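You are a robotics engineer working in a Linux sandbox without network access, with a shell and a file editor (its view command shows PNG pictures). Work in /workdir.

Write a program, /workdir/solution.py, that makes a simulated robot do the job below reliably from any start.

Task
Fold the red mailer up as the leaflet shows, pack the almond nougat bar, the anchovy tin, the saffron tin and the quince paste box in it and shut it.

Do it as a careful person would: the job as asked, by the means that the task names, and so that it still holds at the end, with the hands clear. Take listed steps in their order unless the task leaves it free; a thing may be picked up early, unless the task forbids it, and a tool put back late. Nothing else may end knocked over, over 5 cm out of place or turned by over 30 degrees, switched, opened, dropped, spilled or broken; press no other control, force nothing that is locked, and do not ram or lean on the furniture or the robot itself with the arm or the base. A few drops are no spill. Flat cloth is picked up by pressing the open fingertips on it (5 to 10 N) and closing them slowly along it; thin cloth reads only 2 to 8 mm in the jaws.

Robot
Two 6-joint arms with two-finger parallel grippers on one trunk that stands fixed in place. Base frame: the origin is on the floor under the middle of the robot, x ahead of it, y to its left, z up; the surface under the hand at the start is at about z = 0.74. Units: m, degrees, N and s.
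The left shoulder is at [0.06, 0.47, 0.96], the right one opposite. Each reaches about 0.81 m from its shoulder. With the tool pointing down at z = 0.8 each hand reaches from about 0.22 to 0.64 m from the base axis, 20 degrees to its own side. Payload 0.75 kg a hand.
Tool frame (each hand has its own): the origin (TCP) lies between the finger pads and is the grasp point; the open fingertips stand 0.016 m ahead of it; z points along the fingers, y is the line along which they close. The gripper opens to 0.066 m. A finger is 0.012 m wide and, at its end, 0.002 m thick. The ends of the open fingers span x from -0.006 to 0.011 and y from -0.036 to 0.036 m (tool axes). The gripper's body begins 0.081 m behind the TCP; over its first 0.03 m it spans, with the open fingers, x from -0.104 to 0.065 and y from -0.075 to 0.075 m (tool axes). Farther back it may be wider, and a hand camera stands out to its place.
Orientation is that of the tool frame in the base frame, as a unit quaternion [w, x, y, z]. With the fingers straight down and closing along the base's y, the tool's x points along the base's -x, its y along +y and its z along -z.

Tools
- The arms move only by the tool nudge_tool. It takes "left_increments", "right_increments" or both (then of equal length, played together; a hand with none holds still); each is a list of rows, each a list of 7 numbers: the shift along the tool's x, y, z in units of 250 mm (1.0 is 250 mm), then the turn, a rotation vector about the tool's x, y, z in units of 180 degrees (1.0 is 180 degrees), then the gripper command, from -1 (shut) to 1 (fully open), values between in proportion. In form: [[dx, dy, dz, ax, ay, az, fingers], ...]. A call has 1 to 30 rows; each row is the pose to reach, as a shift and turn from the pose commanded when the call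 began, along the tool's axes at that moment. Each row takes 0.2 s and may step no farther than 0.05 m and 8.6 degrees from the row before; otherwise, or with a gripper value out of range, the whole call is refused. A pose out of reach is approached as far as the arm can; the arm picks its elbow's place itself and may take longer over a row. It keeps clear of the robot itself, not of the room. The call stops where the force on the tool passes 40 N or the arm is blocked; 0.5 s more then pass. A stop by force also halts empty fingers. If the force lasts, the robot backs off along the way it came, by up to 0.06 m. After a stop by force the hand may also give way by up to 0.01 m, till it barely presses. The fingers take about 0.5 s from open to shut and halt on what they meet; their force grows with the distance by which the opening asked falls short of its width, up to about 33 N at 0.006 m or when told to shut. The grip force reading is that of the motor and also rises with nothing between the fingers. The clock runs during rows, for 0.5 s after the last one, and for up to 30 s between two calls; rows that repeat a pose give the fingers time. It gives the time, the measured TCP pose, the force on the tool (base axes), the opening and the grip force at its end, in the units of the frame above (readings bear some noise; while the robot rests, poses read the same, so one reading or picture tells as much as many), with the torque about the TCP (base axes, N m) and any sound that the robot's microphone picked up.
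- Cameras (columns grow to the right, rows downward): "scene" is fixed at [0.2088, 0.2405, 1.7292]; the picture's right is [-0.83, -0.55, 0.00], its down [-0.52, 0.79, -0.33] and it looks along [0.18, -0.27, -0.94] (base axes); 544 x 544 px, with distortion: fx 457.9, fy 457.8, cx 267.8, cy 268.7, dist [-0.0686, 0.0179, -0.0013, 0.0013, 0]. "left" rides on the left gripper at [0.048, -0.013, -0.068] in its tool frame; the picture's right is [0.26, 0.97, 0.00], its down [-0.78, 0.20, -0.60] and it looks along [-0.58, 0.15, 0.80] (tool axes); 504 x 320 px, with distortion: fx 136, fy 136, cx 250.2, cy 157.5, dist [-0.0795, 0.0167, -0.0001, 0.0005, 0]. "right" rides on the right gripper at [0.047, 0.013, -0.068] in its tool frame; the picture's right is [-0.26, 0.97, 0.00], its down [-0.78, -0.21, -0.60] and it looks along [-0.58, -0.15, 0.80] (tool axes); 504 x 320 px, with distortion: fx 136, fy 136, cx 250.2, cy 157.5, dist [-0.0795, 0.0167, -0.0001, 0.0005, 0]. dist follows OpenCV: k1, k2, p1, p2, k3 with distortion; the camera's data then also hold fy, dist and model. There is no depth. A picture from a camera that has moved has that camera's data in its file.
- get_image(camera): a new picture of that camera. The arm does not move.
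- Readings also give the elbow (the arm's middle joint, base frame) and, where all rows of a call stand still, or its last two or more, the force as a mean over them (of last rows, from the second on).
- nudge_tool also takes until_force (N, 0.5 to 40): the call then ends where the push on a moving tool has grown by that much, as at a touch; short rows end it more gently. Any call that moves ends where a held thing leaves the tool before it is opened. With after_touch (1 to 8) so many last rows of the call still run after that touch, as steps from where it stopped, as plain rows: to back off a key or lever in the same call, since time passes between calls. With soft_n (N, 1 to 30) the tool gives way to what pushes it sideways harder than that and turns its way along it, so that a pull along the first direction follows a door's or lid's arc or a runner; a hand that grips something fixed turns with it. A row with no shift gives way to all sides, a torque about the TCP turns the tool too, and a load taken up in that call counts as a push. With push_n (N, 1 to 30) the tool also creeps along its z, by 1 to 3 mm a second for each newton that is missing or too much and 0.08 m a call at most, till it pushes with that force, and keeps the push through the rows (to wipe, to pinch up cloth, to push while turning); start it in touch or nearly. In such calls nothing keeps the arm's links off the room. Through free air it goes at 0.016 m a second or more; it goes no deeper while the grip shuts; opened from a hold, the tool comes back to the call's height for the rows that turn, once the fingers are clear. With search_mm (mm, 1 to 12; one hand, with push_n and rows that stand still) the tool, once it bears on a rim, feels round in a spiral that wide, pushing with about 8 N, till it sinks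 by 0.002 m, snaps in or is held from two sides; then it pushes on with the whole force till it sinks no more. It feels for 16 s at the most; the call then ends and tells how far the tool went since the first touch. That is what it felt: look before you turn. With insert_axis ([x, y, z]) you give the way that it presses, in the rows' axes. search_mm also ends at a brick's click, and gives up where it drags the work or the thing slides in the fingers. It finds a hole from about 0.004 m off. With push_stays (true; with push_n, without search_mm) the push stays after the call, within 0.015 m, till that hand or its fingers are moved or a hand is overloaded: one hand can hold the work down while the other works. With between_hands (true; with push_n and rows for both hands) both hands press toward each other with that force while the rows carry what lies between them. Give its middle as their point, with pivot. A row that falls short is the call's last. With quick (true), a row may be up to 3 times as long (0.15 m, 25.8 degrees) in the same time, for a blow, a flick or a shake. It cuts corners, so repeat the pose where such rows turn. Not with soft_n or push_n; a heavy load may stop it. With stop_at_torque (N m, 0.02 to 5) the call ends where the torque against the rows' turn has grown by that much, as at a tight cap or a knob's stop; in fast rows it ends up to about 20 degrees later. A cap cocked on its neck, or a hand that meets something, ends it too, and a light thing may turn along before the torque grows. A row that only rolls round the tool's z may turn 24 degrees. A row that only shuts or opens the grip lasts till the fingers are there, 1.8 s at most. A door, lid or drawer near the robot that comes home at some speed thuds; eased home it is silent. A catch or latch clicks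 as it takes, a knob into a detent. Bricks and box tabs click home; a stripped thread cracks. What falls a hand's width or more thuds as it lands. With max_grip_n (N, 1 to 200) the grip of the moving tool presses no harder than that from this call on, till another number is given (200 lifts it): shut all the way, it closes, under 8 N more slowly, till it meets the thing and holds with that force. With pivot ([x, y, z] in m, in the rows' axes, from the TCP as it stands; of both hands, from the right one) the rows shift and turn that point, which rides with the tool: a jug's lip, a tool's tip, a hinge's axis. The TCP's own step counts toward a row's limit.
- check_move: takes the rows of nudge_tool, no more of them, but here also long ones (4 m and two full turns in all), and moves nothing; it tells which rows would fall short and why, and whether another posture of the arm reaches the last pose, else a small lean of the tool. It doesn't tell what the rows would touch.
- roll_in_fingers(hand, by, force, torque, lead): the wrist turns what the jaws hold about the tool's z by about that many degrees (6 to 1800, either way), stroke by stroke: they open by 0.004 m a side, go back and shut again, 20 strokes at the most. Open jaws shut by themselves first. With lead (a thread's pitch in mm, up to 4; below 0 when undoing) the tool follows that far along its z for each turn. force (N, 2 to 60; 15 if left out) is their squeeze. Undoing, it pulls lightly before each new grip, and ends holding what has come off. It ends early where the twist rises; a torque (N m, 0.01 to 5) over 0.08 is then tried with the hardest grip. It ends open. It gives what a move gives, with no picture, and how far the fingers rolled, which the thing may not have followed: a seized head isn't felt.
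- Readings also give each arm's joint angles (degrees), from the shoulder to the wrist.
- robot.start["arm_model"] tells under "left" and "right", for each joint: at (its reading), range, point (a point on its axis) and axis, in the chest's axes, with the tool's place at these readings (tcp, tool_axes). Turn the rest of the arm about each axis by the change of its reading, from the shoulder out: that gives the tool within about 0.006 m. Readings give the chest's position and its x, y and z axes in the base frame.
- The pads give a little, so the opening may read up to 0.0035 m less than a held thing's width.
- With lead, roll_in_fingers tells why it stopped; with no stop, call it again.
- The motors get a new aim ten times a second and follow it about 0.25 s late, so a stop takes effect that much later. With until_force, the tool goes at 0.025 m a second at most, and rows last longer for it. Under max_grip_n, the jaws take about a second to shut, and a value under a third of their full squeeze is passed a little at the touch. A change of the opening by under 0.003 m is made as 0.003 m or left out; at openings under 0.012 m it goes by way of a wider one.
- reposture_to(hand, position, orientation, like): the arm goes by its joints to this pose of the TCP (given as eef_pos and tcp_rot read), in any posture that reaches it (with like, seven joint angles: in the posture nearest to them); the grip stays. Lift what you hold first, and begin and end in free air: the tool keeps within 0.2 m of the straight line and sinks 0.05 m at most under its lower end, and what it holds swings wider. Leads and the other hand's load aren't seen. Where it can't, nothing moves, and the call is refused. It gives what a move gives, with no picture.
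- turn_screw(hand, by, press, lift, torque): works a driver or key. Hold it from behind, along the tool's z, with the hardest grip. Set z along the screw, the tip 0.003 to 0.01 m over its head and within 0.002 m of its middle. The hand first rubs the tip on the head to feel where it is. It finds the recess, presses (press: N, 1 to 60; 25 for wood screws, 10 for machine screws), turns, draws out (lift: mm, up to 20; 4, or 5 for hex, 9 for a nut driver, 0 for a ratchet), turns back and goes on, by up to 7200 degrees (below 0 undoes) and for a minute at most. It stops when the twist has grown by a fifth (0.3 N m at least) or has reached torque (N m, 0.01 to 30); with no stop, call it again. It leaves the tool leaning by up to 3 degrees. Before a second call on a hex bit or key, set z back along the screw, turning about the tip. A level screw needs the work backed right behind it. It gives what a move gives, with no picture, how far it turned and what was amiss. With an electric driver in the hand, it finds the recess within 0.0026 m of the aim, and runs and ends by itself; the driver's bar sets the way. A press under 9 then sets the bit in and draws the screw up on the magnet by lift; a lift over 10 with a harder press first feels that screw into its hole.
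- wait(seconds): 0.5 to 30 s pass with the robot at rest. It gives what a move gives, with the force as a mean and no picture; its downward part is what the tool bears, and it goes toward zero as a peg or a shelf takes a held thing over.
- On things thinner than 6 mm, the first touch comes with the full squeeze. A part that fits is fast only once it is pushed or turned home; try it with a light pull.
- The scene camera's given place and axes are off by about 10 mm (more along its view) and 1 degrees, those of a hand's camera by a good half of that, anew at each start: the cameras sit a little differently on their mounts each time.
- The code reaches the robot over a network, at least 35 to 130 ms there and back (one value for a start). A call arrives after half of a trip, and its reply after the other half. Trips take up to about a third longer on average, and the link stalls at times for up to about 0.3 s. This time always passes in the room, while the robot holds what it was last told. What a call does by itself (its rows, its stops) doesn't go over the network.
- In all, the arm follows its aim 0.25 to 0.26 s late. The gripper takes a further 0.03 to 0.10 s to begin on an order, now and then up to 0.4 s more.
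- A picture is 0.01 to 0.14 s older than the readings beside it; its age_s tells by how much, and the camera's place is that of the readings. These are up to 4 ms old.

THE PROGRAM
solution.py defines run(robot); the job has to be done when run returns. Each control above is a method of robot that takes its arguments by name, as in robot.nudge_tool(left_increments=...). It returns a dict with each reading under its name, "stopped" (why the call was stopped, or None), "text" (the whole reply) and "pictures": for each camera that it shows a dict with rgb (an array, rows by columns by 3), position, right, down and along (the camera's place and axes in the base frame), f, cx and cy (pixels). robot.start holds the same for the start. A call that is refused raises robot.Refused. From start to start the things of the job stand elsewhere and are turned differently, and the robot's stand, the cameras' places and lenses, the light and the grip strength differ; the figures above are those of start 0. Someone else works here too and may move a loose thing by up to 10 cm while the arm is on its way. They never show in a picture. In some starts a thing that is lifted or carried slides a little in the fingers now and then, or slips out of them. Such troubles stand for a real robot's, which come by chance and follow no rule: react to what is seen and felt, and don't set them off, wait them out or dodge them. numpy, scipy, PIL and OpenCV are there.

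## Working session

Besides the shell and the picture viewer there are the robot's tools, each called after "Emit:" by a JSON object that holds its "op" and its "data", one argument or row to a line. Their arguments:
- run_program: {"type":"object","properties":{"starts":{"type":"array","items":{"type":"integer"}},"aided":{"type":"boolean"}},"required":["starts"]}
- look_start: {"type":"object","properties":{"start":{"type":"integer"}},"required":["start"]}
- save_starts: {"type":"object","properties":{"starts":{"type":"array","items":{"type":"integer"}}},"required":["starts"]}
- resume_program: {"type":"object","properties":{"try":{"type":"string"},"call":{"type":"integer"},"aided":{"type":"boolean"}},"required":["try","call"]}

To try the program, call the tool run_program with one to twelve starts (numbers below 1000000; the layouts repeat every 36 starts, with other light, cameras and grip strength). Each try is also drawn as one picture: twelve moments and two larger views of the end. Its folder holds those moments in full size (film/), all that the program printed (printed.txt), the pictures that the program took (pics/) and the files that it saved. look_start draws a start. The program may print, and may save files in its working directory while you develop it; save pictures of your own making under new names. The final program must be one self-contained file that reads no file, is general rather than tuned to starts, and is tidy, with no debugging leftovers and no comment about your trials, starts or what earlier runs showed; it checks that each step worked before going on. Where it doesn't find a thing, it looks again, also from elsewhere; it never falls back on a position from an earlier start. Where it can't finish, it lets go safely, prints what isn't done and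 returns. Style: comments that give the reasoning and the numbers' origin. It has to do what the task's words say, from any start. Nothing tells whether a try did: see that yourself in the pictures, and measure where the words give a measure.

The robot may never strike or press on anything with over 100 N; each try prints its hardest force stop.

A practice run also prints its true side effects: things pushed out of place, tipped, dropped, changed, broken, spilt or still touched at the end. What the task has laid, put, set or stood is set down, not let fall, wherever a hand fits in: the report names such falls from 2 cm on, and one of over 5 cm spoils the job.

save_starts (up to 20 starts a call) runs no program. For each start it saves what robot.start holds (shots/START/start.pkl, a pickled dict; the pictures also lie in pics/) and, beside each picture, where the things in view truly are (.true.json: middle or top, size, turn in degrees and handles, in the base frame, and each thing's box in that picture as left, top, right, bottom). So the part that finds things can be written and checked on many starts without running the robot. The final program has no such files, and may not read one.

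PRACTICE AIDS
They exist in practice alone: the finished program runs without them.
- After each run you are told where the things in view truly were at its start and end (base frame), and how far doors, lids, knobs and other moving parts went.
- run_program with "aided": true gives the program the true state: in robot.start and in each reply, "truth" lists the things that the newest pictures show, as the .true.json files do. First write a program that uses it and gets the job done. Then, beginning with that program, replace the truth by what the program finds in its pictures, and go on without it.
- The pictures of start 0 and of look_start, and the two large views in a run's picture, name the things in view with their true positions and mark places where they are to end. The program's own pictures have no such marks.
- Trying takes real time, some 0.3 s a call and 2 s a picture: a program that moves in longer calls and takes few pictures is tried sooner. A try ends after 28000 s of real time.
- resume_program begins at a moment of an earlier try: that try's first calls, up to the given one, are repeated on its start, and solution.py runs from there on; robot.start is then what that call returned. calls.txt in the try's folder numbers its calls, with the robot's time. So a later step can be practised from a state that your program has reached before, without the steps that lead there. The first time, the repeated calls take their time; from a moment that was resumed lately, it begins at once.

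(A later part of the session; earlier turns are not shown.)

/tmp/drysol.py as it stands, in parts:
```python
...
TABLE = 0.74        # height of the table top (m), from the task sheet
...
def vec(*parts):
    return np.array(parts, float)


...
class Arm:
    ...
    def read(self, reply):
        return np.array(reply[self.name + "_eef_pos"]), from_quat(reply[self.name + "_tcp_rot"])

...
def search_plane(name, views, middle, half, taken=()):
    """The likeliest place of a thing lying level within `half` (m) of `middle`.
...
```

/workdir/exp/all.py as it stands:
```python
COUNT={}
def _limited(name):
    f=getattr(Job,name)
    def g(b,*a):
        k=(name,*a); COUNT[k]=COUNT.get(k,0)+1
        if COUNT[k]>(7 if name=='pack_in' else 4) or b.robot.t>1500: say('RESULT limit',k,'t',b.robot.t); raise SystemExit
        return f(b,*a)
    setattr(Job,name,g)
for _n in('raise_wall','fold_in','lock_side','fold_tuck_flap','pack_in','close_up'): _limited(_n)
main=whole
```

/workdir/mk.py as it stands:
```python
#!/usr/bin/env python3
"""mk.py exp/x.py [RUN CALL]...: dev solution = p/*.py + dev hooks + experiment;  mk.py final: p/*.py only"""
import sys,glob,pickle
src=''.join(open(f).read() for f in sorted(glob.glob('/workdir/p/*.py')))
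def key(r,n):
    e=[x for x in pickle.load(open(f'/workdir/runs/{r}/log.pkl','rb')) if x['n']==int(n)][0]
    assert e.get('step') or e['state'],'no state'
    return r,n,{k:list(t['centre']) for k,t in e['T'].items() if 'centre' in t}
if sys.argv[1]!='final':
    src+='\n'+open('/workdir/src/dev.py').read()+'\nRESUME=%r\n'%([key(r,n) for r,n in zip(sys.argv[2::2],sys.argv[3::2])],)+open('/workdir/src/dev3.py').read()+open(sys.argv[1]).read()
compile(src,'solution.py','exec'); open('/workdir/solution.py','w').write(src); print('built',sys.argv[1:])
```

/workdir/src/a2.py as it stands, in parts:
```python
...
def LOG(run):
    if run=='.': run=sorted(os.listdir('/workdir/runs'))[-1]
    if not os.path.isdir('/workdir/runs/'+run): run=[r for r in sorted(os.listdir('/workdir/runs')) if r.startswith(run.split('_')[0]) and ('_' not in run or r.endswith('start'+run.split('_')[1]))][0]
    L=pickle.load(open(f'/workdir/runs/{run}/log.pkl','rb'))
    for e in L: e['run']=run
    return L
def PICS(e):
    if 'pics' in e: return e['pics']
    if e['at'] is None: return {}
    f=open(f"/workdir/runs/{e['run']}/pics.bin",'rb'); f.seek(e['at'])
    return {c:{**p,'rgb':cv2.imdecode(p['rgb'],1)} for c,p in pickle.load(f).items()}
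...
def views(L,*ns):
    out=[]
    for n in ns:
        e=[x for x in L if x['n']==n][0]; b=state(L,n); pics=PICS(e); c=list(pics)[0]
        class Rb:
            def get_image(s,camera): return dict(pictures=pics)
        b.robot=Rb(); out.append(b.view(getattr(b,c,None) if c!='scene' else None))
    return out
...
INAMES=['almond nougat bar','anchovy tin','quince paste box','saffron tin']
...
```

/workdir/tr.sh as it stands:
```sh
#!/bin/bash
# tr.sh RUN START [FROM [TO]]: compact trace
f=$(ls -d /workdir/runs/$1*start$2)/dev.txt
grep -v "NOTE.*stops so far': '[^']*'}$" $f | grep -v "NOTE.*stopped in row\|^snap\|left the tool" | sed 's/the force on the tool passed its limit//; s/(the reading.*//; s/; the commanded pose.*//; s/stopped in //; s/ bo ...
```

```bash
cd /workdir; cat p/70_fold.py
```

```text
# ---------------------------------------------------------------- folding
# The board's creases keep about 0.6 of a bend beyond 12 degrees, so a panel that is to stay
# square has to be bent nearly double.

OPEN = 0.066
SIDES = {"left": 1, "right": -1}
WALLS = {"back": 1, "front": -1}
RIM_HEIGHT = 60.6   # mm: top of a finished side wall
HOME = 90, 80, 99.5     # the angles of its three creases


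def pad(side, opening=OPEN):
    """The end of one finger's pad, in tool axes."""
    return TIP + Y * side * opening / 2


def jaws(opening):
    """The gripper command for an opening (m)."""
    return float(np.clip(2 * opening / OPEN - 1, -1, 1))


class Folder(Watcher):
    """The single moves that fold the mailer. Each ends with a look at what it has done."""

    def __init__(self, robot):
        super().__init__(robot)
        self.holding = None     # the place at which the right hand presses the mailer down
        self.locked = set()     # the sides whose tabs are home
        self.rolling = None     # the side that is being locked
        self.clicked = set()    # the sides whose tabs were heard to click
        self.tries = 1          # how often the present step has been begun

    def at(self, place, R, point, fingers=None):
        """Way point that puts the tool's `point` at `place` (mm), with both place and R in mailer axes."""
        R = self.mailer.axes @ R
        return self.mailer.point(*place) - R @ point, R, fingers

    def felt(self, arm, point):
        """Where the tool's `point` is, in mailer axes (mm)."""
        p, R = self.where(arm)
        return self.mailer.axes.T @ (p + R @ point - self.mailer.point(0, 0, 0)) / MM

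    def check_clamp(self, panel):
        """Jaws shut on the board read 1.8 mm, empty ones 0."""
        if not 0.0007 < self.reply["left_grip_width"] < 0.005:
            raise Failed(f"the {panel} isn't between the fingers")

    def survey(self, folds=None, moved=0.005):
        """Look at the mailer from the left, without turning the wrist over; again if it is found elsewhere."""
        arm, flipped = self.left, self.left.aim[4] < 0
        for again in range(3):
            before = self.mailer.place.copy()
            middle = self.mailer.point(0, 0, 0).clip(vec(0.36, -0.1, 0), vec(0.44, 0.3, 1)) + Z * 0.02 * again
            # From right beside it the lid would be seen edge on. A second try is judged from elsewhere.
            front = (0.0, -0.035)[(self.tries + again) % 2] * np.sign(cosd(before[2]))
            if flipped:
                p, R = middle + vec(front, 0.22, 0.15), tool_frame(vec(0.05, -1, -0.3), -X)
            else:
                p, R = middle + vec(front, 0.18, 0.16), tool_frame(vec(0.1, -0.5, -1), X)
            self.travel({arm: (p, R, 1)}, flipped)
            self.look([arm, None], folds, moved, anywhere=True)
            if self.agreement > 0.5 and np.linalg.norm((self.mailer.place - before)[:2]) < 0.03:
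                return
            self.let_up()
            moved = 0.015
        if self.agreement < 0.4:
            raise Failed("the mailer wasn't found")

    def check(self, spreads, moved=0.005):
        """See what a move has done, starting from what it was meant to do."""
        self.mailer.folds.update(self.outcomes[0])
        self.survey(spreads, moved)

    def press(self, arm, p, R, force):
        """Bring the fingertips down on what lies at this pose, and press with this force."""
        self.go(arm, [(p + Z * 0.012, R, None)], hold=0)
        self.go(arm, [(p + Z * 0.001, R, None), (*arm.pressing(p, R, force * Z / 2), None), (*arm.pressing(p, R, force), None)],
                step=0.004)

    def hold_down(self):
        """Press the right fingertips on the flap or rim next to them, so that the mailer can't slide or turn."""
        if self.holding is not None and np.abs((self.mailer.place - self.holding) / vec(0.012, 0.012, 6)).max() < 1:
            return
        self.let_up()
        arm, side = self.right, "right" if cosd(self.mailer.place[2]) > 0 else "left"
        s = SIDES[side]
        out = self.mailer.axes @ Y * s
        if side in self.locked:
            # The hand keeps away from the lid, and its wide side is turned outward to leave room for
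            # the other hand. The rim is right over the floor's edge, so the push is a little inward.
            spot, roll, least, opening, force = vec(-26, s * 96, RIM_HEIGHT), -1, 25, 0.052, -24 * Z - 4 * out
        else:
            spot, roll, least, opening, force = vec(0, s * 185, CARD / MM), 1, 5, OPEN, -14 * Z
        for tilt in range(least, 56, 5):
            pose = lambda: self.at(spot, tool_frame(-Y * s * sind(tilt) - Z * cosd(tilt), X * s * roll), TIP + X * 0.003 * roll)[:2]
            if all(arm.within_reach(pose()[0] + Z * height, pose()[1]) for height in (-0.015, 0.05)):
                break
        p, R = pose()
        self.travel({arm: (p + Z * 0.08 + out * 0.03, R, jaws(opening))})
        self.go(arm, [(p + Z * 0.035 + out * 0.01, R, None)], hold=0)
        self.look([arm, None], moved=0.003)
        self.holding = self.mailer.place.copy()
        self.press(arm, *pose(), force)

    def let_up(self):
        if self.holding is not None:
            arm, self.holding = self.right, None
            p, R = self.where(arm)
            self.go(arm, [(p + Z * 0.008, R, None)], step=0.006, hold=0)
            self.go(arm, [(p + Z * 0.07 - R[:, 2] * 0.06, R, None)], hold=0)
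            self.park(arm)

    def drag(self, *places):
        """Slide the mailer through these places: by its front wall, or, while that lies flat,
        with the open fingertips pressed on its floor."""
        arm, wall, turn = self.left, self.mailer.folds["front"] > 60, places[-1][2] - self.mailer.place[2]
        s = np.sign(cosd(self.mailer.place[2]))
        self.let_up()

        def pose(place):
            # Where the mailer is too far off, the hand takes it nearer to the arm's side and slants.
            mailer = Mailer(*place)
            if wall:
                spot, R = (-60, 22 * s * slant, 36), about(X, -17 * s * slant) @ tool_frame(-Z + X * 0.03, X * roll)
            else:
                spot, R = (25 - 22 * slant, 0, CARD / MM), about(Y, -15 * slant) @ tool_frame(-Z, Y * roll)
            return mailer.point(*spot) - mailer.axes @ R @ TIP, mailer.axes @ R

        # Of the two ways to hold the hand, take the one that keeps the wrist's roll in its range.
        for slant, roll in ((slant, roll) for slant in range(3) for roll in (1, -1)):
            if all(arm.within_reach(*pose(place)) for place in (self.mailer.place, *places)):
                p, R = pose(self.mailer.place)
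                if abs(arm.posture(p, R)[5] + np.radians(turn) / 2) < np.pi / 2 and arm.within_reach(p + Z * 0.11, R):
                    break
        else:
            raise Failed("the mailer is out of reach")
        over = lambda: vec(*pose(self.mailer.place)[0][:2], TABLE + 0.146) - self.mailer.axes @ X * (0.002 if wall else 0.01)
        self.travel({arm: (over() + vec(0, 0.24, 0.04), R, 0.2 if wall else 1)})
        self.go(arm, [(over(), None, None)])
        self.look([arm])
        p, R = pose(self.mailer.place)
        path = []
        for start, end in zip((self.mailer.place, *places), places):
            count = 4 + int(max(np.linalg.norm((end - start)[:2]) / 0.012, abs(end[2] - start[2]) / 4.5))
            path += [pose(start + (end - start) * part) for part in np.sin(np.linspace(0, np.pi / 2, count)) ** 2]
        self.go(arm, [(p + Z * 0.05, R, None)], hold=0)
        if wall:
            self.go(arm, [(p, R, None), (p, R, -0.3), (p, R, -0.7), (p, R, -1)], hold=2)
            self.check_clamp("front wall")
            self.go(arm, [(*step, None) for step in path], hold=2)
        else:
            self.press(arm, p, R, -Z * 8)
            self.go(arm, [(*arm.pressing(*step, -Z * 8), None) for step in path], hold=2)
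        self.mailer.place = places[-1].copy()
        p, R = self.where(arm)
        self.go(arm, [(p, R, -0.7), (p, R, -0.3)] if wall else [(p + Z * 0.008, R, None)], step=0.006, hold=1)
        self.go(arm, [(p + Z * 0.05, R, None), (over(), R, None), (over() + vec(0, 0.2, 0.03), R, None)], hold=0)
        self.survey(moved=0.015)

    def peel(self, edge, inward, radius, force=5):
        """Lift a flat flap by 60 degrees: push a fingertip against its cut edge, and carry that up by friction."""
        arm, R, point = self.left, tool_frame(inward * sind(18) - Z * cosd(18), -inward), pad(1)
        at = lambda ahead, z: self.at(edge + inward * ahead + Z * z, R, point, 1)
        height = lambda: self.felt(arm, point)[2]
        self.travel({arm: at(-50, 140)})
        self.go(arm, [at(-15, 50)])
        self.look([arm])
        # The edge is only 2.6 mm high, so the table is felt for first, and then met again lightly:
        # a fingertip that presses on it sticks.
        self.go(arm, [at(-5, 14)], hold=0)
        self.go(arm, [at(-4, 6), at(-4, -0.8)], step=0.005)
        table = height()
        self.go(arm, [at(-4, 10)], hold=0)
        self.go(arm, [at(-4, table + 2.5)], step=0.004)
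        low = 2 * table + 2.9 - height()
        self.go(arm, [at(-4, low)], step=0.002)
        # Pushing with the waist joint alone leaves the height as it is.
        way = unit(np.cross(Z, at(0, 0)[0] - arm.shoulder))
        way *= np.sign(way @ self.mailer.axes @ inward)
        pushing = lambda ahead, z, push: (*arm.pressing(*at(ahead, z)[:2], push, point), 1)
        for _ in range(3):
            self.go(arm, [pushing(-4, low, way * (force + 1))], step=0.003)
            if (self.felt(arm, point) - edge) @ inward > -1.2:
                break
            low += 0.4
        self.go(arm, [pushing(radius * (1 - cosd(a)), table + radius * sind(a), force * (way * cosd(a) - Z * sind(a) / 2))
                     for a in range(4, 61, 4)], step=0.003, hold=0)
        return R

    def lift_ear(self, wall):
        """Bend a flat wall's left ear up, so that the fingers can get under it."""
        arm, ear, x = self.left, f"left {wall} ear", WALLS[wall] * 80
        R = self.peel(vec(x, 149.7, 0), -Y, 55)
        self.go(arm, [self.at(vec(x, 158, 60), R, pad(1)), self.at(vec(x, 165, 75), R, pad(1))], step=0.015)
        self.mailer.folds[ear] = 25
        self.expect({ear: 2})
        self.look([arm], {ear: 15})

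    def fold_wall(self, wall, place):
        """Clamp a wall's raised left ear and turn the wall over, while the table bears the floor.

        Once the wall stands, the mailer is carried along to `place`."""
        arm, ear, k = self.left, f"left {wall} ear", WALLS[wall]
        start, grip = self.mailer.place.copy(), tool_frame(-Y * cosd(20) - X * k * sind(20), -Z * k)
        first = self.mailer.folds[wall] if self.mailer.folds[wall] > 10 else 0

        def holding(angle, fingers=-1.0, carried=1.0):
            # The ear's own crease is bent so that the gripper's body stays off the table.
            bend = np.interp(angle, (0, 30, 60, 90, 120, 135, 157), (52, 48, 30, 5, -3, -18, -33))
            mailer = self.mailer.copy(**{wall: angle, ear: bend})
            mailer.place = start + (place - start) * carried
            p, R = mailer.on_panel(ear, (k * 92, 112, -1.3 * (fingers > -1)), grip)
            return p - R @ pad(k, OPEN * (1 + fingers) / 2) + Z * 0.003 * sind(angle) ** 2, R, fingers

        p, R, _ = holding(first, 0.3, 0)
        out = self.mailer.axes @ Y
        under = 0.005 * (R[:, 1] * k if first else -Z)
        self.go(arm, [(arm.pose(arm.aim)[0] + out * 0.05 + Z * (0.1 if arm.pose(arm.aim)[0][2] < TABLE + 0.12 else 0), None, None)], hold=0)
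        self.travel({arm: (p + out * 0.09 + Z * 0.13, holding(max(first, 15), 0.3, 0)[1], 0.3)}, flipped=True)
        self.go(arm, [(p + out * 0.055 + under, R, None)], hold=0)
        self.go(arm, [(p + out * 0.02 + under, R, None), (p, R, None)], step=0.012, hold=0)
        self.go(arm, [holding(first, fingers, 0) for fingers in (0, -0.3, -0.6, -0.9, -1)], hold=2)
        self.check_clamp(ear)
        self.let_up()
        self.expect({wall: 86, ear: 3}, *({wall: angle, ear: 20} for angle in (60, 35, 5)))
        angles = np.linspace(first, 120, 13)[1:]
        self.go(arm, [holding(a, carried=np.clip((i - 3) / 5, 0, 1)) for i, a in enumerate(angles)], hold=0)
        self.mailer.place = place.copy()
        # The crease ends at 148 degrees, and the soft arm needs 9 more to get it there.
        self.go(arm, [holding(135), holding(157)])
        self.reply = self.robot.wait(seconds=25)    # a crease that is held goes on setting
        self.go(arm, [holding(a) for a in (135, 120, 100, 90)], hold=0)
        p, R, _ = holding(85)
        self.go(arm, [(p, R, -0.8), (p, R, -0.4), (p - R[:, 2] * 0.05 + Z * 0.02, R, None)], step=0.015, hold=0)
        self.check({wall: 8, ear: 10, f"right {wall} ear": 8}, 0.015)

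    def crease(self, panel):
        """Fold an ear or a wing from the side: sweep it round with one fingertip, then pinch it to its wall.

        The fingertip starts low and far from the crease, or it would push the wall over instead."""
        arm, (wall, (_, y), (_, s), _) = self.left, PANELS[panel]
        k = WALLS.get(wall, 1)
        # Where on the blank the fingertips are (mm) and how far the hand dips, at the sweep's start
        # and end: as low as the table and the other panels leave room for.
        heights, dips, radius = {"back": ((87, 98), (27, 20), 42), "front": ((81, 87), (32, 28), 42),
                                 "lid": ((152, 160), (15, 15), 34)}[wall]
        # A wall is left a little beyond upright; the lid stays as it is.
        rest, give = (87, 1) if wall in WALLS else (self.mailer.folds[wall], 0)
        finger = -s * k     # with the gripper's wide side up, this one is nearer to the box's middle

        def at(out, inside, opening, force=np.zeros(3), lean=0.0):
            height, dip = (np.interp(-out, (-20, 10), ends) for ends in (heights, dips))
            grip = tool_frame(-Y * s * cosd(dip) - X * k * sind(dip), -Z * s * k)
            p, R = self.mailer.copy(**{wall: rest + give * lean}).on_panel(wall, (k * height, y + s * out, inside), grip)
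            point = pad(finger, opening * MM)
            return *arm.pressing(p - R @ point, R, R @ grip.T @ force, point), jaws(opening * MM)

        def around(angle, gap, force=0.0, lean=0.0):
            r = np.interp(angle, (80, 140), (radius, 24))
            out, inside = r * cosd(angle) + 2 * sind(angle), r * sind(angle) - 2 * cosd(angle)
            return at(out, inside, max(inside, radius * (angle < 91)) + gap, force * vec(0, -s * sind(angle), max(0, cosd(angle))), lean)

        # The finger's back is a wedge of 25 degrees, so it has to start that much behind the panel.
        behind = min(self.mailer.folds[panel] - 35, 30)
        outside = at(75, radius * sind(behind) - 3, 20)
        p, R, _ = outside
        self.travel({arm: (p + Z * 0.06 - R[:, 2] * 0.03, R, jaws(0.02))}, flipped=True)
        self.expect(*({panel: angle} for angle in (92, 62, 35, 5)))
        self.go(arm, [outside, at(radius + 4, radius * sind(behind) - 3, 20)], step=0.02, hold=0)
        self.go(arm, [around(a, 12, 2.5 * np.clip(a / 60, 0, 1)) for a in np.linspace(behind + 10, 90, 9)], hold=0)
        # From here on the other finger backs the wall. A wing is pinched flatter: short of square, it would land on the rim.
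        pinch = around(150, -4 if give else -7, lean=6)
        self.go(arm, [around(a, 4, 3) for a in (100, 110, 120, 130, 140)] + [pinch], hold=3)
        self.reply = self.robot.wait(seconds=2)
        # It stays there while the jaws open, so that the wall is left as upright as its crease allows.
        self.go(arm, [around(a, 0, lean=8) for a in (140, 125, 110, 95)], step=0.015)
        self.go(arm, [at(0, radius, radius + 10), at(25, radius, radius + 10), at(75, radius, radius + 10)], step=0.015)
        self.check({panel: 12, wall: 5 if give else 8})

    def at_flap(self, side, finger, y, z, tilt, opening=66, inside=0.0):
        """Way point for a side flap: the outer (1) or inner (-1) fingertip is at y and z (mm), with the fingers tilted inward.

        On the first side the gripper's motor faces the lid, so the hand leans away from that. `inside`
        the box it is nearer to the middle, to clear the front wall, and leans more; but far to the left
        that would straighten the wrist, so there it leans less once it is past the wing."""
        s, eased = SIDES[side], np.interp(self.mailer.place[1], (0.23, 0.3), (0, 6)) * np.interp(tilt, (15, 35), (1, 0))
        R = about(Y, -(10 + inside * (10 - eased)) * (s > 0)) @ tool_frame(-Y * s * sind(tilt) - Z * cosd(tilt), Y * s)
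        return self.at(vec(-33 + 16 * inside, s * y, z), R, pad(finger, opening * MM), jaws(opening * MM))

    @staticmethod
    def flap(side, *values):
        """Values for the three creases of a side flap."""
        return {f"{side} {name}": value for name, value in zip(("outer", "rim", "inner"), values)}

    def lift_flap(self, side):
        """Bend the end of a flat side flap up, so that a finger can get under it."""
        arm, s = self.left, SIDES[side]
        R = self.peel(vec(-31, s * 222.8, 0), -Y * s, 64)
        self.go(arm, [self.at(vec(-31, s * 203, 66), R, pad(1)), self.at(vec(-31, s * 235, 75), R, pad(1))], step=0.015)
        self.mailer.folds.update(self.flap(side, 2, 18, 5))
        self.expect(self.flap(side, 0, 1, 0))
        self.look([arm], self.flap(side, 6, 12, 6))

    @staticmethod
    def on_flap(outer, curl, depth, off=0.0):
        """y and z (mm) of the back of a flap's inner wall, `depth` in from its edge and `off` away from it.

        `curl` is the sum of the two creases along the rim. The first of them bends first, and
        gives some of that back once the tabs ride on the floor."""
        rim = np.interp(curl, (0, 90, 130, 157, 180), (0, 85, 98, 98, 65))
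        chain = (58, outer), (6.7, outer + rim), (55.7 - depth, outer + curl), (1.3 + off, outer + curl - 90)
        return vec(98.3, 1.3) + sum(length * vec(cosd(a), sind(a)) for length, a in chain)

    def raise_flap(self, side):
        """Break in the flap's creases: stand its outer wall up, then curl it along its rim, so that it will clear the ears."""
        arm = self.left
        under = lambda *steps: [self.at_flap(side, 1, y, z, 50) for y, z in steps]
        over = lambda *steps: [self.at_flap(side, -1, *step) for step in steps]
        # The fingertip works its way out toward the edge: the other way, friction would jam the flap.
        lifting = lambda *angles: under(*(self.on_flap(outer, 36 + outer / 10, 42 - outer / 7) for outer in angles))
        self.travel({arm: under((250, 75))[0]})
        self.expect(*(self.flap(side, *angles) for angles in ((21, 50, 2), (2, 50, 2), (45, 5, 0), (2, 10, 2))))
        self.go(arm, under((240, 30), (232, 7)), step=0.02, hold=0)
        self.go(arm, under((185, 7)) + lifting(*range(0, 91, 10)), step=0.012, hold=8)
        self.go(arm, lifting(75, 60, 45), step=0.02, hold=0)
        # As in a bending brake: one fingertip takes the outer wall down to the table, the other
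        # finger is behind the inner wall, and the hand turns upright.
        self.go(arm, over((112, 85, 42, 66), (120, 62, 38, 50), (128, 43, 34, 32)), step=0.012, hold=0)
        self.go(arm, over((136, 30, 28, 22), (142, 18, 18, 16), (144, 9, 8, 12), (144, 4, 0, 12), (144, 3, -15, 12)),
                step=0.006, turn=5, hold=10)
        self.go(arm, over((143, 14, 0, 18), (136, 32, 8, 26), (122, 52, 8, 46), (106, 80, 8, 66), (106, 125, 8, 66), (140, 145, 8, 66)),
                step=0.016, hold=0)
        self.check(self.flap(side, 8, 8, 3))

    def roll_flap(self, side):
        """Push the curled flap over the ears with one fingertip while the other backs its outer wall, and pinch its tabs home."""
        arm, folds = self.left, self.mailer.folds

        def at(outer, curl, depth, off=0.0, squeeze=0.0):
            # The hand turns upright as the inner wall comes down. The outer finger keeps well off
            # until it is lower than the rim; from then on its tip or its pad touches the outer wall.
            tilt = np.interp(outer + curl, (160, 178, 195, 210, 225, 238, 247, 270), (42, 32, 18, 5, -6, -12, -10, 0))
            y, z = self.on_flap(outer, curl, depth, off)
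            by_tip = (1.3 - (y - 98.3) * sind(outer) + (z - 1.3) * cosd(outer)) / sind(outer + tilt)
            by_pad = (99.6 + 58 * cosd(outer) - y) * cosd(tilt) - (1.3 + 58 * sind(outer) - z) * sind(tilt)
            opening = max(by_tip, by_pad) + np.interp(outer + curl, (130, 150, 180), (66, 20, 1)) + 2 * off
            return self.at_flap(side, -1, y + squeeze / 2, z, tilt, np.clip(opening - squeeze, 0, 66), inside=1)

        outer, curl = folds[side + " outer"], folds[side + " rim"] + folds[side + " inner"]
        p, R, _ = at(outer, curl, 16, 22)
        self.travel({arm: (p + Z * 0.07 + self.mailer.axes @ Y * SIDES[side] * 0.02, R, 1)})
        self.go(arm, [(p, R, 1)], hold=0)
        # A flap whose tabs aren't home springs back to about half of each bend.
        self.expect(*(self.flap(side, *angles) for angles in (HOME, (50, 50, 62), (45, 50, 10), (21, 50, 2))))
        self.rolling, self.heard = side, ""
        way = (28, 56, 16), (38, 58, 16), (50, 64, 16), (62, 75, 14), (74, 86, 12), (84, 94, 10), (90, 105, 10), (90, 120, 12), (90, 135, 14)
        self.go(arm, [at(a, max(b, curl + 5), depth) for a, b, depth in way if a >= min(90, outer + 4)], step=0.01, hold=0)
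        for squeeze in (11, 14, 9, 14):
            # From here the tabs ride on the floor, and the wall has to rise by 4 mm. As the hand
            # turns back upright, the pad's friction helps with that.
            self.go(arm, [at(90, 148, 17), at(90, 157, 18), at(90, 165, 19), at(90, 173, 20), at(90, 180, 21), at(90, 180, 21, squeeze=10)],
                    step=0.004, turn=4, hold=5)
            # Squeezed hard, the wall can't sink into its slots. So the grip is eased to little more
            # than the 7 N with which it springs open, and the fingers stroke it down.
            p, R = arm.pose(arm.aim)
            self.go(arm, [(p, R, -1)], hold=4, max_grip_n=squeeze)
            self.go(arm, [(p - Z * 0.014, R, None)], step=0.002, hold=3)
            self.go(arm, [(p - Z * 0.007, R, jaws(0.016)), (p, R, None)], step=0.004, hold=0, max_grip_n=200)
            if "click" in self.heard:
                break
        self.go(arm, [(None, None, -0.2), (p - R[:, 2] * 0.07, R, 0.3), self.at_flap(side, 1, 220, 140, 15, 44, 1)], step=0.02)
        self.check(self.flap(side, 8, 10, 10))

    def note_locked(self):
        """A side is locked if it stands upright and its tabs have clicked. With no click it is pinched twice more first."""
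        side, self.rolling = self.rolling, None
        if side and "click" in self.heard:
            self.clicked.add(side)
        if side and self.mailer.folds[side + " outer"] > 78 and (side in self.clicked or self.tries > 2):
            home = {**self.flap(side, *HOME), **{name: 90 for wall in WALLS for name in (wall, f"{side} {wall} ear")}}
            self.mailer.folds.update(home)
            self.fixed.update(home)
            self.locked.add(side)

    def open_lid(self):
        """Clamp the tuck flap from its side and bend it in, while the lid is laid back out of the hands' way."""
        arm = self.left
        angles = lambda: vec(self.mailer.folds["lid"], self.mailer.folds["tuck"])

        def at(lid, tuck, fingers=-1.0, radius=22, y=20):
            p, R = self.mailer.copy(lid=lid, tuck=tuck).on_panel("tuck", (231.6 + radius, y, 0), tool_frame(-X, -Z))
            return p - R @ TIP, R, fingers

        self.travel({arm: at(*angles(), 0.3, 40, 220)})
        self.go(arm, [at(*angles(), 0.3, 40, 130)])
        self.look([arm], {"lid": 6, "tuck": 6})
        start = angles()
        self.go(arm, [at(*start, 0.3, 30, 90)] + [at(*start, fingers) for fingers in (0.3, -0.1, -0.4, -0.7, -1)], step=0.02, hold=2)
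        self.check_clamp("tuck flap")
        self.expect({"lid": -50, "tuck": 82}, {"lid": -25, "tuck": 45}, {"lid": 0, "tuck": 5})
        self.go(arm, [at(*start + (vec(-90, 138) - start) * part) for part in np.linspace(0.1, 1, 10)], step=0.015)
        self.reply = self.robot.wait(seconds=8)
        self.go(arm, [at(-75, 120), at(-60, 100), at(-47, 82), at(-47, 82, -0.6), at(-47, 82, -0.2), at(-47, 82, -0.2, 70),
                     at(-47, 82, -0.2, 80, 150)], step=0.02, hold=0)
        self.check({"lid": 12, "tuck": 15})

    def shut_lid(self):
        """Bring the lid over with the front fingertip on the tuck flap, and steer that in behind the front wall.

        Halfway the other fingertip meets the lid, so that the two pushes all but cancel; it then presses the lid home."""
        arm, lid, tuck = self.left, self.mailer.folds["lid"], self.mailer.folds["tuck"]

        def at(panel, flat, lid, tuck, tilt, opening, force=np.zeros(3), off=0):
            # Far back the hand also leans to the left, for its reach.
            R = self.mailer.axes @ about(X, np.interp(lid, (-50, 20), (-28, 0))) @ tool_frame(X * sind(tilt) - Z * cosd(tilt), X)
            p = self.mailer.copy(lid=lid, tuck=tuck).on_panel(panel, (flat, 10, -1.3 - off), R)[0]
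            point = pad(-1 if panel == "tuck" else 1, opening * MM)
            return *arm.pressing(p - R @ point, R, self.mailer.axes @ force, point), jaws(opening * MM)

        def steer(lid, tuck, pushing=1, off=0):
            # The force that the two creases call for, at about 0.35 N m a radian each.
            force = vec(np.interp(lid, (-45, 0, 40, 70), (-1.5, -0.5, 1.5, 2.5)), 0, np.interp(lid, (-45, 0), (-2, -4.5)))
            return at("tuck", 261.6, lid, tuck, np.interp(lid, (10, 42, 75), (0, -8, 25)), 44, force * pushing, off)

        def onward(*steps):
            return [steer(*step) for step in steps if step[0] > lid + 10]

        on_lid = lambda lid, tilt, opening, force, off=0: at("lid", 184, lid, 0, tilt, opening, -Z * force, off)
        if lid < 5:
            self.hold_down()
        p, R, fingers = steer(lid, tuck, 0, 12)
        self.travel({arm: (p + Z * 0.02 + Y * 0.16, R, fingers)})
        self.expect(*({"lid": angle, "tuck": 88} for angle in (90, 70, 45, 20, -5, -30)))
        self.go(arm, [(p + Z * 0.012 + Y * 0.05, R, None), (p, R, None)], step=0.025)
        self.go(arm, [steer(lid + 2, tuck + 6), steer(lid + 10, max(95, tuck + 8)), *onward((-15, 100), (0, 102), (12, 102))], step=0.008)
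        self.let_up()   # the right wing is about to pass the holding fingers
        # The tuck flap's edge clears the front wall from 102 degrees on.
        self.go(arm, onward((28, 102), (42, 106), (50, 109), (58, 111)) + [steer(lid, 112) for lid in (63, 68, 73)], step=0.008)
        self.go(arm, [on_lid(74, 22, 54, 5), on_lid(76, 14, 66, 5), on_lid(83, 6, 66, 6), on_lid(90, -3, 66, 7)], step=0.004)
        self.go(arm, [on_lid(90, -3, 66, 14)], step=0.004, hold=3)
        self.go(arm, [on_lid(90, -3, 66, 0, 3), on_lid(90, -3, 66, 0, 25)], step=0.006, hold=0)
        self.go(arm, [on_lid(90, -3, 66, 0, 120)], step=0.02, hold=0)
        self.check({"lid": 6, "tuck": 6}, 0.012)
```

```bash
cd /workdir; export OMP_NUM_THREADS=1; for s in 151 162 146; do ./tr.sh 054 $s | grep -n "look_over\|isn't\|moved\|wasn't" | head; done; ls runs | tail -14
```

```text
4:#36 look_over_table tray t=72
89:  FAILED 419 Failed("the almond nougat bar isn't where it was") ['pack_in:1791', 'pack:1637', 'slide:1599', 'approach:1578']
93: >427 look_over_table almond nougat bar 
4:#36 look_over_table tray t=79
88:  FAILED 418 Failed("the saffron tin isn't where it was") ['pack_in:1791', 'pack:1640', 'approach:1578']
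92: >425 look_over_table saffron tin 
123:  FAILED 503 Failed("the mailer isn't where it was") ['fold_tuck_flap:1785', 'bring_to:1745', 'drag:1129', 'look:984']
132: >527 look_over_table almond nougat bar 
4:#36 look_over_table tray t=74
74:  FAILED 365 Failed("the anchovy tin isn't where it was") ['pack_in:1791', 'pack:1640', 'approach:1578']
78: >372 look_over_table anchovy tin 
053_start135
053_start139
054_start144
054_start146
054_start151
054_start154
054_start156
054_start157
054_start159
054_start162
054_start169
054_start171
054_start173
054_start175
```

```bash
cd /workdir; export OMP_NUM_THREADS=1; cat > /tmp/fp.py <<'E'
exec(open('/workdir/src/a2.py').read())
for run,n0 in (('054_151',427),('054_162',425),('054_162',527),('054_146',372),('054_144',36)):
    L=LOG(run); ns=[e['n'] for e in L if e['n']>=n0 and e['n']<n0+12 and e['at'] is not None and list(PICS(e))==['right']][:3]
    vs=views(L,*ns); T=[e for e in L if e['n']==ns[-1]][0]['T']
    print(run,ns)
    for name in INAMES:
        out=[]
        for dz in (0,0.018):
            t=search_plane(name,vs,vec(.42,-.14,TABLE+dz),.32); out.append(f'{t.score:.2f}@{t.foot[:2].round(3)}')
        print('   ',name,out,'true',T.get(name,{}).get('centre'))
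E
python3 /tmp/fp.py
```

```text
054_151 [429, 431, 433]
    almond nougat bar ['0.61@[ 0.29 -0.22]', '0.51@[0.35 0.06]'] true [0.291, -0.221, 0.752]
    anchovy tin ['0.41@[ 0.29 -0.23]', '0.37@[ 0.13 -0.4 ]'] true [0.35, 0.051, 0.751]
    quince paste box ['0.94@[0.35 0.11]', '0.96@[0.35 0.09]'] true [0.353, 0.088, 0.768]
    saffron tin ['0.90@[0.34 0.04]', '0.93@[0.35 0.02]'] true [0.347, 0.017, 0.768]
054_162 [427, 429, 431]
    almond nougat bar ['0.79@[ 0.52 -0.03]', '0.71@[ 0.5  -0.04]'] true [0.518, -0.035, 0.752]
    anchovy tin ['0.51@[ 0.53 -0.04]', '0.42@[0.5  0.01]'] true [0.37, 0.325, 0.751]
    quince paste box ['0.91@[ 0.41 -0.19]', '0.64@[ 0.41 -0.19]'] true [0.418, -0.189, 0.752]
    saffron tin ['0.45@[ 0.48 -0.  ]', '0.44@[ 0.48 -0.01]'] true [0.366, 0.288, 0.768]
054_162 [529, 531, 533]
    almond nougat bar ['0.78@[ 0.51 -0.03]', '0.71@[ 0.5  -0.04]'] true [0.518, -0.035, 0.752]
    anchovy tin ['0.53@[ 0.53 -0.04]', '0.41@[0.5  0.01]'] true [0.375, 0.33, 0.751]
    quince paste box ['0.42@[0.49 0.01]', '0.42@[ 0.49 -0.  ]'] true [0.379, 0.359, 0.768]
    saffron tin ['0.44@[ 0.48 -0.  ]', '0.43@[ 0.48 -0.  ]'] true [0.365, 0.3, 0.768]
054_146 [374, 376, 378]
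    almond nougat bar ['0.97@[0.35 0.06]', '0.95@[0.35 0.04]'] true [0.342, 0.054, 0.751]
    anchovy tin ['0.92@[ 0.37 -0.26]', '0.63@[ 0.36 -0.26]'] true [0.369, -0.254, 0.752]
    quince paste box ['0.97@[ 0.47 -0.26]', '0.70@[ 0.46 -0.26]'] true [0.462, -0.262, 0.752]
    saffron tin ['0.83@[ 0.41 -0.32]', '0.58@[ 0.4  -0.33]'] true [0.405, -0.323, 0.752]
054_144 [38, 40, 42]
    almond nougat bar ['0.77@[ 0.33 -0.23]', '0.67@[ 0.33 -0.23]'] true [0.328, -0.225, 0.752]
    anchovy tin ['0.88@[ 0.4  -0.26]', '0.64@[ 0.4  -0.26]'] true [0.4, -0.255, 0.752]
    quince paste box ['0.95@[ 0.52 -0.26]', '0.74@[ 0.5  -0.26]'] true [0.508, -0.255, 0.752]
    saffron tin ['0.91@[ 0.48 -0.33]', '0.56@[ 0.47 -0.33]'] true [0.476, -0.333, 0.752]
```

```bash
cd /workdir; export OMP_NUM_THREADS=1; cat p/*.py > /tmp/fin.py; python3 -m pyflakes /tmp/fin.py 2>&1 | head; awk '{ if (length($0)>120) c++; if (length($0)>130) d++; if (length($0)>m) m=length($0)} END {print c,d,m,NR}' /tmp/fin.py; python3 - <<'E'
import ast,re,collections
s=open('/tmp/fin.py').read(); t=ast.parse(s)
names=collections.Counter(re.findall(r'[A-Za-z_][A-Za-z_0-9]*',s))
for n in ast.walk(t):
    if isinstance(n,(ast.FunctionDef,ast.ClassDef)) and names[n.name]<2: print('unused def',n.name)
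    if isinstance(n,ast.Name) and isinstance(n.ctx,ast.Store) and names[n.id]<2: print('unused name',n.id)
    if isinstance(n,ast.Attribute) and isinstance(n.ctx,ast.Store) and names[n.attr]<2: print('unused attr',n.attr)
E
python3 mk.py exp/drops.py
```

```text
python3.13: No module named pyflakes
68 17 144 1934
built ['exp/drops.py']
```

Emit:
{"op": "run_program", "data": {
  "starts": [183,184,185,186,188,194,196,201,204,210,212,215],
  "aided": true
}}

```text
start 183: the program ran to its end; ended at 1109 s after 513 calls; force stops 0; side effects: none; picture: runs/055_start183/film.png
truly, at the start (base frame, m): red mailer middle [0.293, 0.052, 0.741], turned -80.0 degrees; almond nougat bar middle [0.467, -0.394, 0.752], turned 161.0 degrees; red mailer inside top [0.297, 0.053, 0.743], turned -80.0 degrees; anchovy tin middle [0.493, -0.321, 0.752], turned 161.0 degrees; saffron tin middle [0.566, -0.24, 0.752], turned -109.0 degrees; quince paste box middle [0.487, -0.213, 0.752], turned -109.0 degrees; red mailer back wall middle [0.38, 0.068, 0.741], turned to -0.0 degrees (shut 90.0, open 0.0); red mailer lid middle [0.465, 0.083, 0.741], turned to -0.0 degrees (shut 90.0, open 0.0); red mailer right back ear middle [0.4, -0.052, 0.741], turned to 0.0 degrees (shut 90.0, open 0.0); red mailer left back ear middle [0.357, 0.187, 0.741], turned to 0.0 degrees (shut 90.0, open 0.0); red mailer right outer wall middle [0.316, -0.073, 0.741], turned to -0.0 degrees (shut 90.0, open 0.0); red mailer left outer wall middle [0.27, 0.177, 0.741], turned to -0.0 degrees (shut 90.0, open 0.0); red mailer front wall middle [0.207, 0.036, 0.741], turned to 0.0 degrees (shut 90.0, open 0.0); red mailer right lid wing middle [0.485, -0.023, 0.741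], turned to 0.0 degrees (shut 90.0, open 0.0); red mailer left lid wing middle [0.447, 0.19, 0.741], turned to 0.0 degrees (shut 90.0, open 0.0); red mailer right wall top middle [0.322, -0.105, 0.741], turned to 0.0 degrees (shut 90.0, open 0.0)
truly, at the end (base frame, m): red mailer middle [0.343, 0.059, 0.741], turned -94.0 degrees; red mailer left wall top middle [0.35, 0.154, 0.799], turned to 90.7 degrees (shut 90.0, open 0.0); red mailer left outer wall middle [0.35, 0.157, 0.771], turned to 89.5 degrees (shut 90.0, open 0.0); black treats tray middle [0.5, -0.302, 0.746], turned 161.0 degrees; red mailer left inner wall middle [0.35, 0.15, 0.771], turned to 88.6 degrees (shut 90.0, open 0.0); red mailer lid middle [0.344, 0.059, 0.797], turned to 91.0 degrees (shut 90.0, open 0.0); red mailer front wall middle [0.284, 0.063, 0.77], turned to 89.1 degrees (shut 90.0, open 0.0); red mailer tuck flap middle [0.287, 0.063, 0.769], turned to 88.6 degrees (shut 90.0, open 0.0); red mailer right wall top middle [0.337, -0.036, 0.8], turned to 83.0 degrees (shut 90.0, open 0.0); red mailer back wall middle [0.401, 0.055, 0.771], turned to 91.3 degrees (shut 90.0, open 0.0); red mailer right outer wall middle [0.336, -0.039, 0.771], turned to 89.6 degrees (shut 90.0, open 0.0)
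truly, parts that move: red mailer back wall turns from 90 (shut) to 0 (open) degrees: -0 at the start, -0.4 to 148.5 on the way, 91.3 at the end; red mailer lid turns from 90 (shut) to 0 (open) degrees: -0 at the start, -86.1 to 91 on the way, 91 at the end; red mailer right back ear turns from 90 (shut) to 0 (open) degrees: 0 at the start, -14.7 to 164.1 on the way, 89.5 at the end; red mailer left back ear turns from 90 (shut) to 0 (open) degrees: 0 at the start, -34.5 to 161.6 on the way, 89.5 at the end; red mailer right outer wall turns from 90 (shut) to 0 (open) degrees: -0 at the start, -0.6 to 90.5 on the way, 89.6 at the end; red mailer left outer wall turns from 90 (shut) to 0 (open) degrees: -0 at the start, -0 to 90.5 on the way, 89.5 at the end; red mailer front wall turns from 90 (shut) to 0 (open) degrees: 0 at the start, -0.1 to 148.1 on the way, 89.1 at the end; red mailer right lid wing turns from 90 (shut) to 0 (open) degrees: 0 at the start, 0 to 165.5 on the way, 93.5 at the end
packing the almond nougat bar: the held thing left the tool (injected)
packing the saffron tin: the held thing left the tool (injected)
done

start 184: the program ran to its end; ended at 1080 s after 494 calls; force stops 0; side effects: none; picture: runs/055_start184/film.png
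truly, at the start (base frame, m): red mailer middle [0.296, 0.181, 0.741], turned -82.0 degrees; almond nougat bar middle [0.381, -0.265, 0.752], turned 131.0 degrees; red mailer inside top [0.3, 0.182, 0.743], turned -82.0 degrees; anchovy tin middle [0.44, -0.213, 0.752], turned 131.0 degrees; saffron tin middle [0.543, -0.179, 0.752], turned -139.0 degrees; quince paste box middle [0.488, -0.116, 0.752], turned -139.0 degrees; red mailer right back ear middle [0.399, 0.073, 0.741], turned to 0.0 degrees (shut 90.0, open 0.0); red mailer back wall middle [0.384, 0.193, 0.741], turned to -0.0 degrees (shut 90.0, open 0.0); red mailer right lid wing middle [0.485, 0.098, 0.741], turned to 0.0 degrees (shut 90.0, open 0.0); red mailer lid middle [0.469, 0.205, 0.741], turned to -0.0 degrees (shut 90.0, open 0.0); red mailer right outer wall middle [0.314, 0.055, 0.741], turned to -0.0 degrees (shut 90.0, open 0.0); red mailer right wall top middle [0.318, 0.023, 0.741], turned to 0.0 degrees (shut 90.0, open 0.0); black treats tray middle [0.455, -0.2, 0.746], turned 131.0 degrees; red mailer right inner wall middle [0.322, -0.009, 0.741], turned to 0.0 degrees (shut 90.0, open 0.0); red mailer tuck flap middle [0.551, 0.216, 0.741], turned to -0.0 degrees (shut 90.0, open 0.0); red mailer left back ear middle [0.366, 0.313, 0.741], turned to 0.0 degrees (shut 90.0, open 0.0)
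truly, at the end (base frame, m): red mailer left wall top middle [0.339, 0.181, 0.8], turned to 80.7 degrees (shut 90.0, open 0.0); red mailer left outer wall middle [0.34, 0.185, 0.771], turned to 89.6 degrees (shut 90.0, open 0.0); red mailer left inner wall middle [0.339, 0.177, 0.772], turned to 98.5 degrees (shut 90.0, open 0.0); black treats tray middle [0.455, -0.2, 0.746], turned 131.0 degrees; red mailer lid middle [0.338, 0.086, 0.797], turned to 91.3 degrees (shut 90.0, open 0.0); red mailer front wall middle [0.278, 0.087, 0.77], turned to 89.3 degrees (shut 90.0, open 0.0); red mailer tuck flap middle [0.281, 0.087, 0.769], turned to 88.3 degrees (shut 90.0, open 0.0); red mailer back wall middle [0.396, 0.085, 0.771], turned to 91.0 degrees (shut 90.0, open 0.0)
truly, parts that move: red mailer right back ear turns from 90 (shut) to 0 (open) degrees: 0 at the start, -12.5 to 165.4 on the way, 89.5 at the end; red mailer back wall turns from 90 (shut) to 0 (open) degrees: -0 at the start, -0 to 146.9 on the way, 91 at the end; red mailer right lid wing turns from 90 (shut) to 0 (open) degrees: 0 at the start, 0 to 172 on the way, 99.7 at the end; red mailer lid turns from 90 (shut) to 0 (open) degrees: -0 at the start, -79.1 to 91.3 on the way, 91.3 at the end; red mailer right outer wall turns from 90 (shut) to 0 (open) degrees: -0 at the start, -0.6 to 90.5 on the way, 89.6 at the end; red mailer right wall top turns from 90 (shut) to 0 (open) degrees: 0 at the start, -0.2 to 99 on the way, 80.4 at the end; red mailer right inner wall turns from 90 (shut) to 0 (open) degrees: 0 at the start, -0.1 to 110.8 on the way, 98.9 at the end; red mailer tuck flap turns from 90 (shut) to 0 (open) degrees: -0 at the start, -0 to 116.4 on the way, 88.3 at the end
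packing the anchovy tin: the held thing left the tool (injected)
packing the saffron tin: the held thing left the tool (injected)
done

start 185: the program ran to its end; ended at 1086 s after 492 calls; force stops 0; side effects: none; picture: runs/055_start185/film.png
truly, at the start (base frame, m): red mailer middle [0.344, 0.061, 0.741], turned -80.0 degrees; almond nougat bar middle [0.395, -0.266, 0.752], turned 75.0 degrees; red mailer inside top [0.348, 0.061, 0.743], turned -80.0 degrees; anchovy tin middle [0.47, -0.287, 0.752], turned 75.0 degrees; saffron tin middle [0.555, -0.354, 0.752], turned 165.0 degrees; quince paste box middle [0.577, -0.273, 0.752], turned 165.0 degrees; red mailer front wall middle [0.258, 0.046, 0.741], turned to 0.0 degrees (shut 90.0, open 0.0); red mailer right front ear middle [0.279, -0.073, 0.741], turned to -0.0 degrees (shut 90.0, open 0.0); red mailer right outer wall middle [0.365, -0.065, 0.741], turned to -0.0 degrees (shut 90.0, open 0.0); red mailer right wall top middle [0.371, -0.097, 0.741], turned to 0.0 degrees (shut 90.0, open 0.0); red mailer right inner wall middle [0.376, -0.128, 0.741], turned to 0.0 degrees (shut 90.0, open 0.0); red mailer back wall middle [0.431, 0.075, 0.741], turned to -0.0 degrees (shut 90.0, open 0.0); red mailer right back ear middle [0.45, -0.044, 0.741], turned to 0.0 degrees (shut 90.0, open 0.0); red mailer left front ear middle [0.239, 0.166, 0.741], turned to -0.0 degrees (shut 90.0, open 0.0); red mailer left outer wall middle [0.323, 0.186, 0.741], turned to -0.0 degrees (shut 90.0, open 0.0); red mailer left wall top middle [0.318, 0.218, 0.741], turned to 0.0 degrees (shut 90.0, open 0.0)
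truly, at the end (base frame, m): red mailer left wall top middle [0.339, 0.154, 0.8], turned to 80.9 degrees (shut 90.0, open 0.0); black treats tray middle [0.489, -0.292, 0.746], turned 75.0 degrees; red mailer left outer wall middle [0.339, 0.158, 0.771], turned to 89.6 degrees (shut 90.0, open 0.0); red mailer left inner wall middle [0.338, 0.15, 0.772], turned to 98.3 degrees (shut 90.0, open 0.0); red mailer left lid wing middle [0.338, 0.146, 0.776], turned to 89.0 degrees (shut 90.0, open 0.0); red mailer lid middle [0.334, 0.059, 0.797], turned to 91.0 degrees (shut 90.0, open 0.0); red mailer front wall middle [0.275, 0.062, 0.77], turned to 89.1 degrees (shut 90.0, open 0.0); red mailer tuck flap middle [0.278, 0.062, 0.769], turned to 88.5 degrees (shut 90.0, open 0.0); red mailer right wall top middle [0.329, -0.036, 0.8], turned to 88.4 degrees (shut 90.0, open 0.0); red mailer back wall middle [0.392, 0.056, 0.771], turned to 91.3 degrees (shut 90.0, open 0.0); red mailer right outer wall middle [0.329, -0.039, 0.771], turned to 89.5 degrees (shut 90.0, open 0.0); red mailer right inner wall middle [0.329, -0.032, 0.771], turned to 90.9 degrees (shut 90.0, open 0.0)
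truly, parts that move: red mailer front wall turns from 90 (shut) to 0 (open) degrees: 0 at the start, -0.3 to 145.6 on the way, 89.1 at the end; red mailer right front ear turns from 90 (shut) to 0 (open) degrees: -0 at the start, -9.6 to 162.5 on the way, 89.5 at the end; red mailer right outer wall turns from 90 (shut) to 0 (open) degrees: -0 at the start, -0.6 to 90.5 on the way, 89.5 at the end; red mailer right wall top turns from 90 (shut) to 0 (open) degrees: 0 at the start, -0.2 to 99.2 on the way, 88.4 at the end; red mailer right inner wall turns from 90 (shut) to 0 (open) degrees: 0 at the start, 0 to 112.6 on the way, 90.9 at the end; red mailer back wall turns from 90 (shut) to 0 (open) degrees: -0 at the start, -0.3 to 147 on the way, 91.3 at the end; red mailer right back ear turns from 90 (shut) to 0 (open) degrees: 0 at the start, -12.5 to 164.3 on the way, 89.5 at the end; red mailer left front ear turns from 90 (shut) to 0 (open) degrees: -0 at the start, -29.3 to 163.8 on the way, 89.5 at the end
packing the saffron tin: the held thing left the tool (injected)
done

start 186: the program ran to its end; ended at 1237 s after 563 calls; force stops 0; side effects: none; picture: runs/055_start186/film.png
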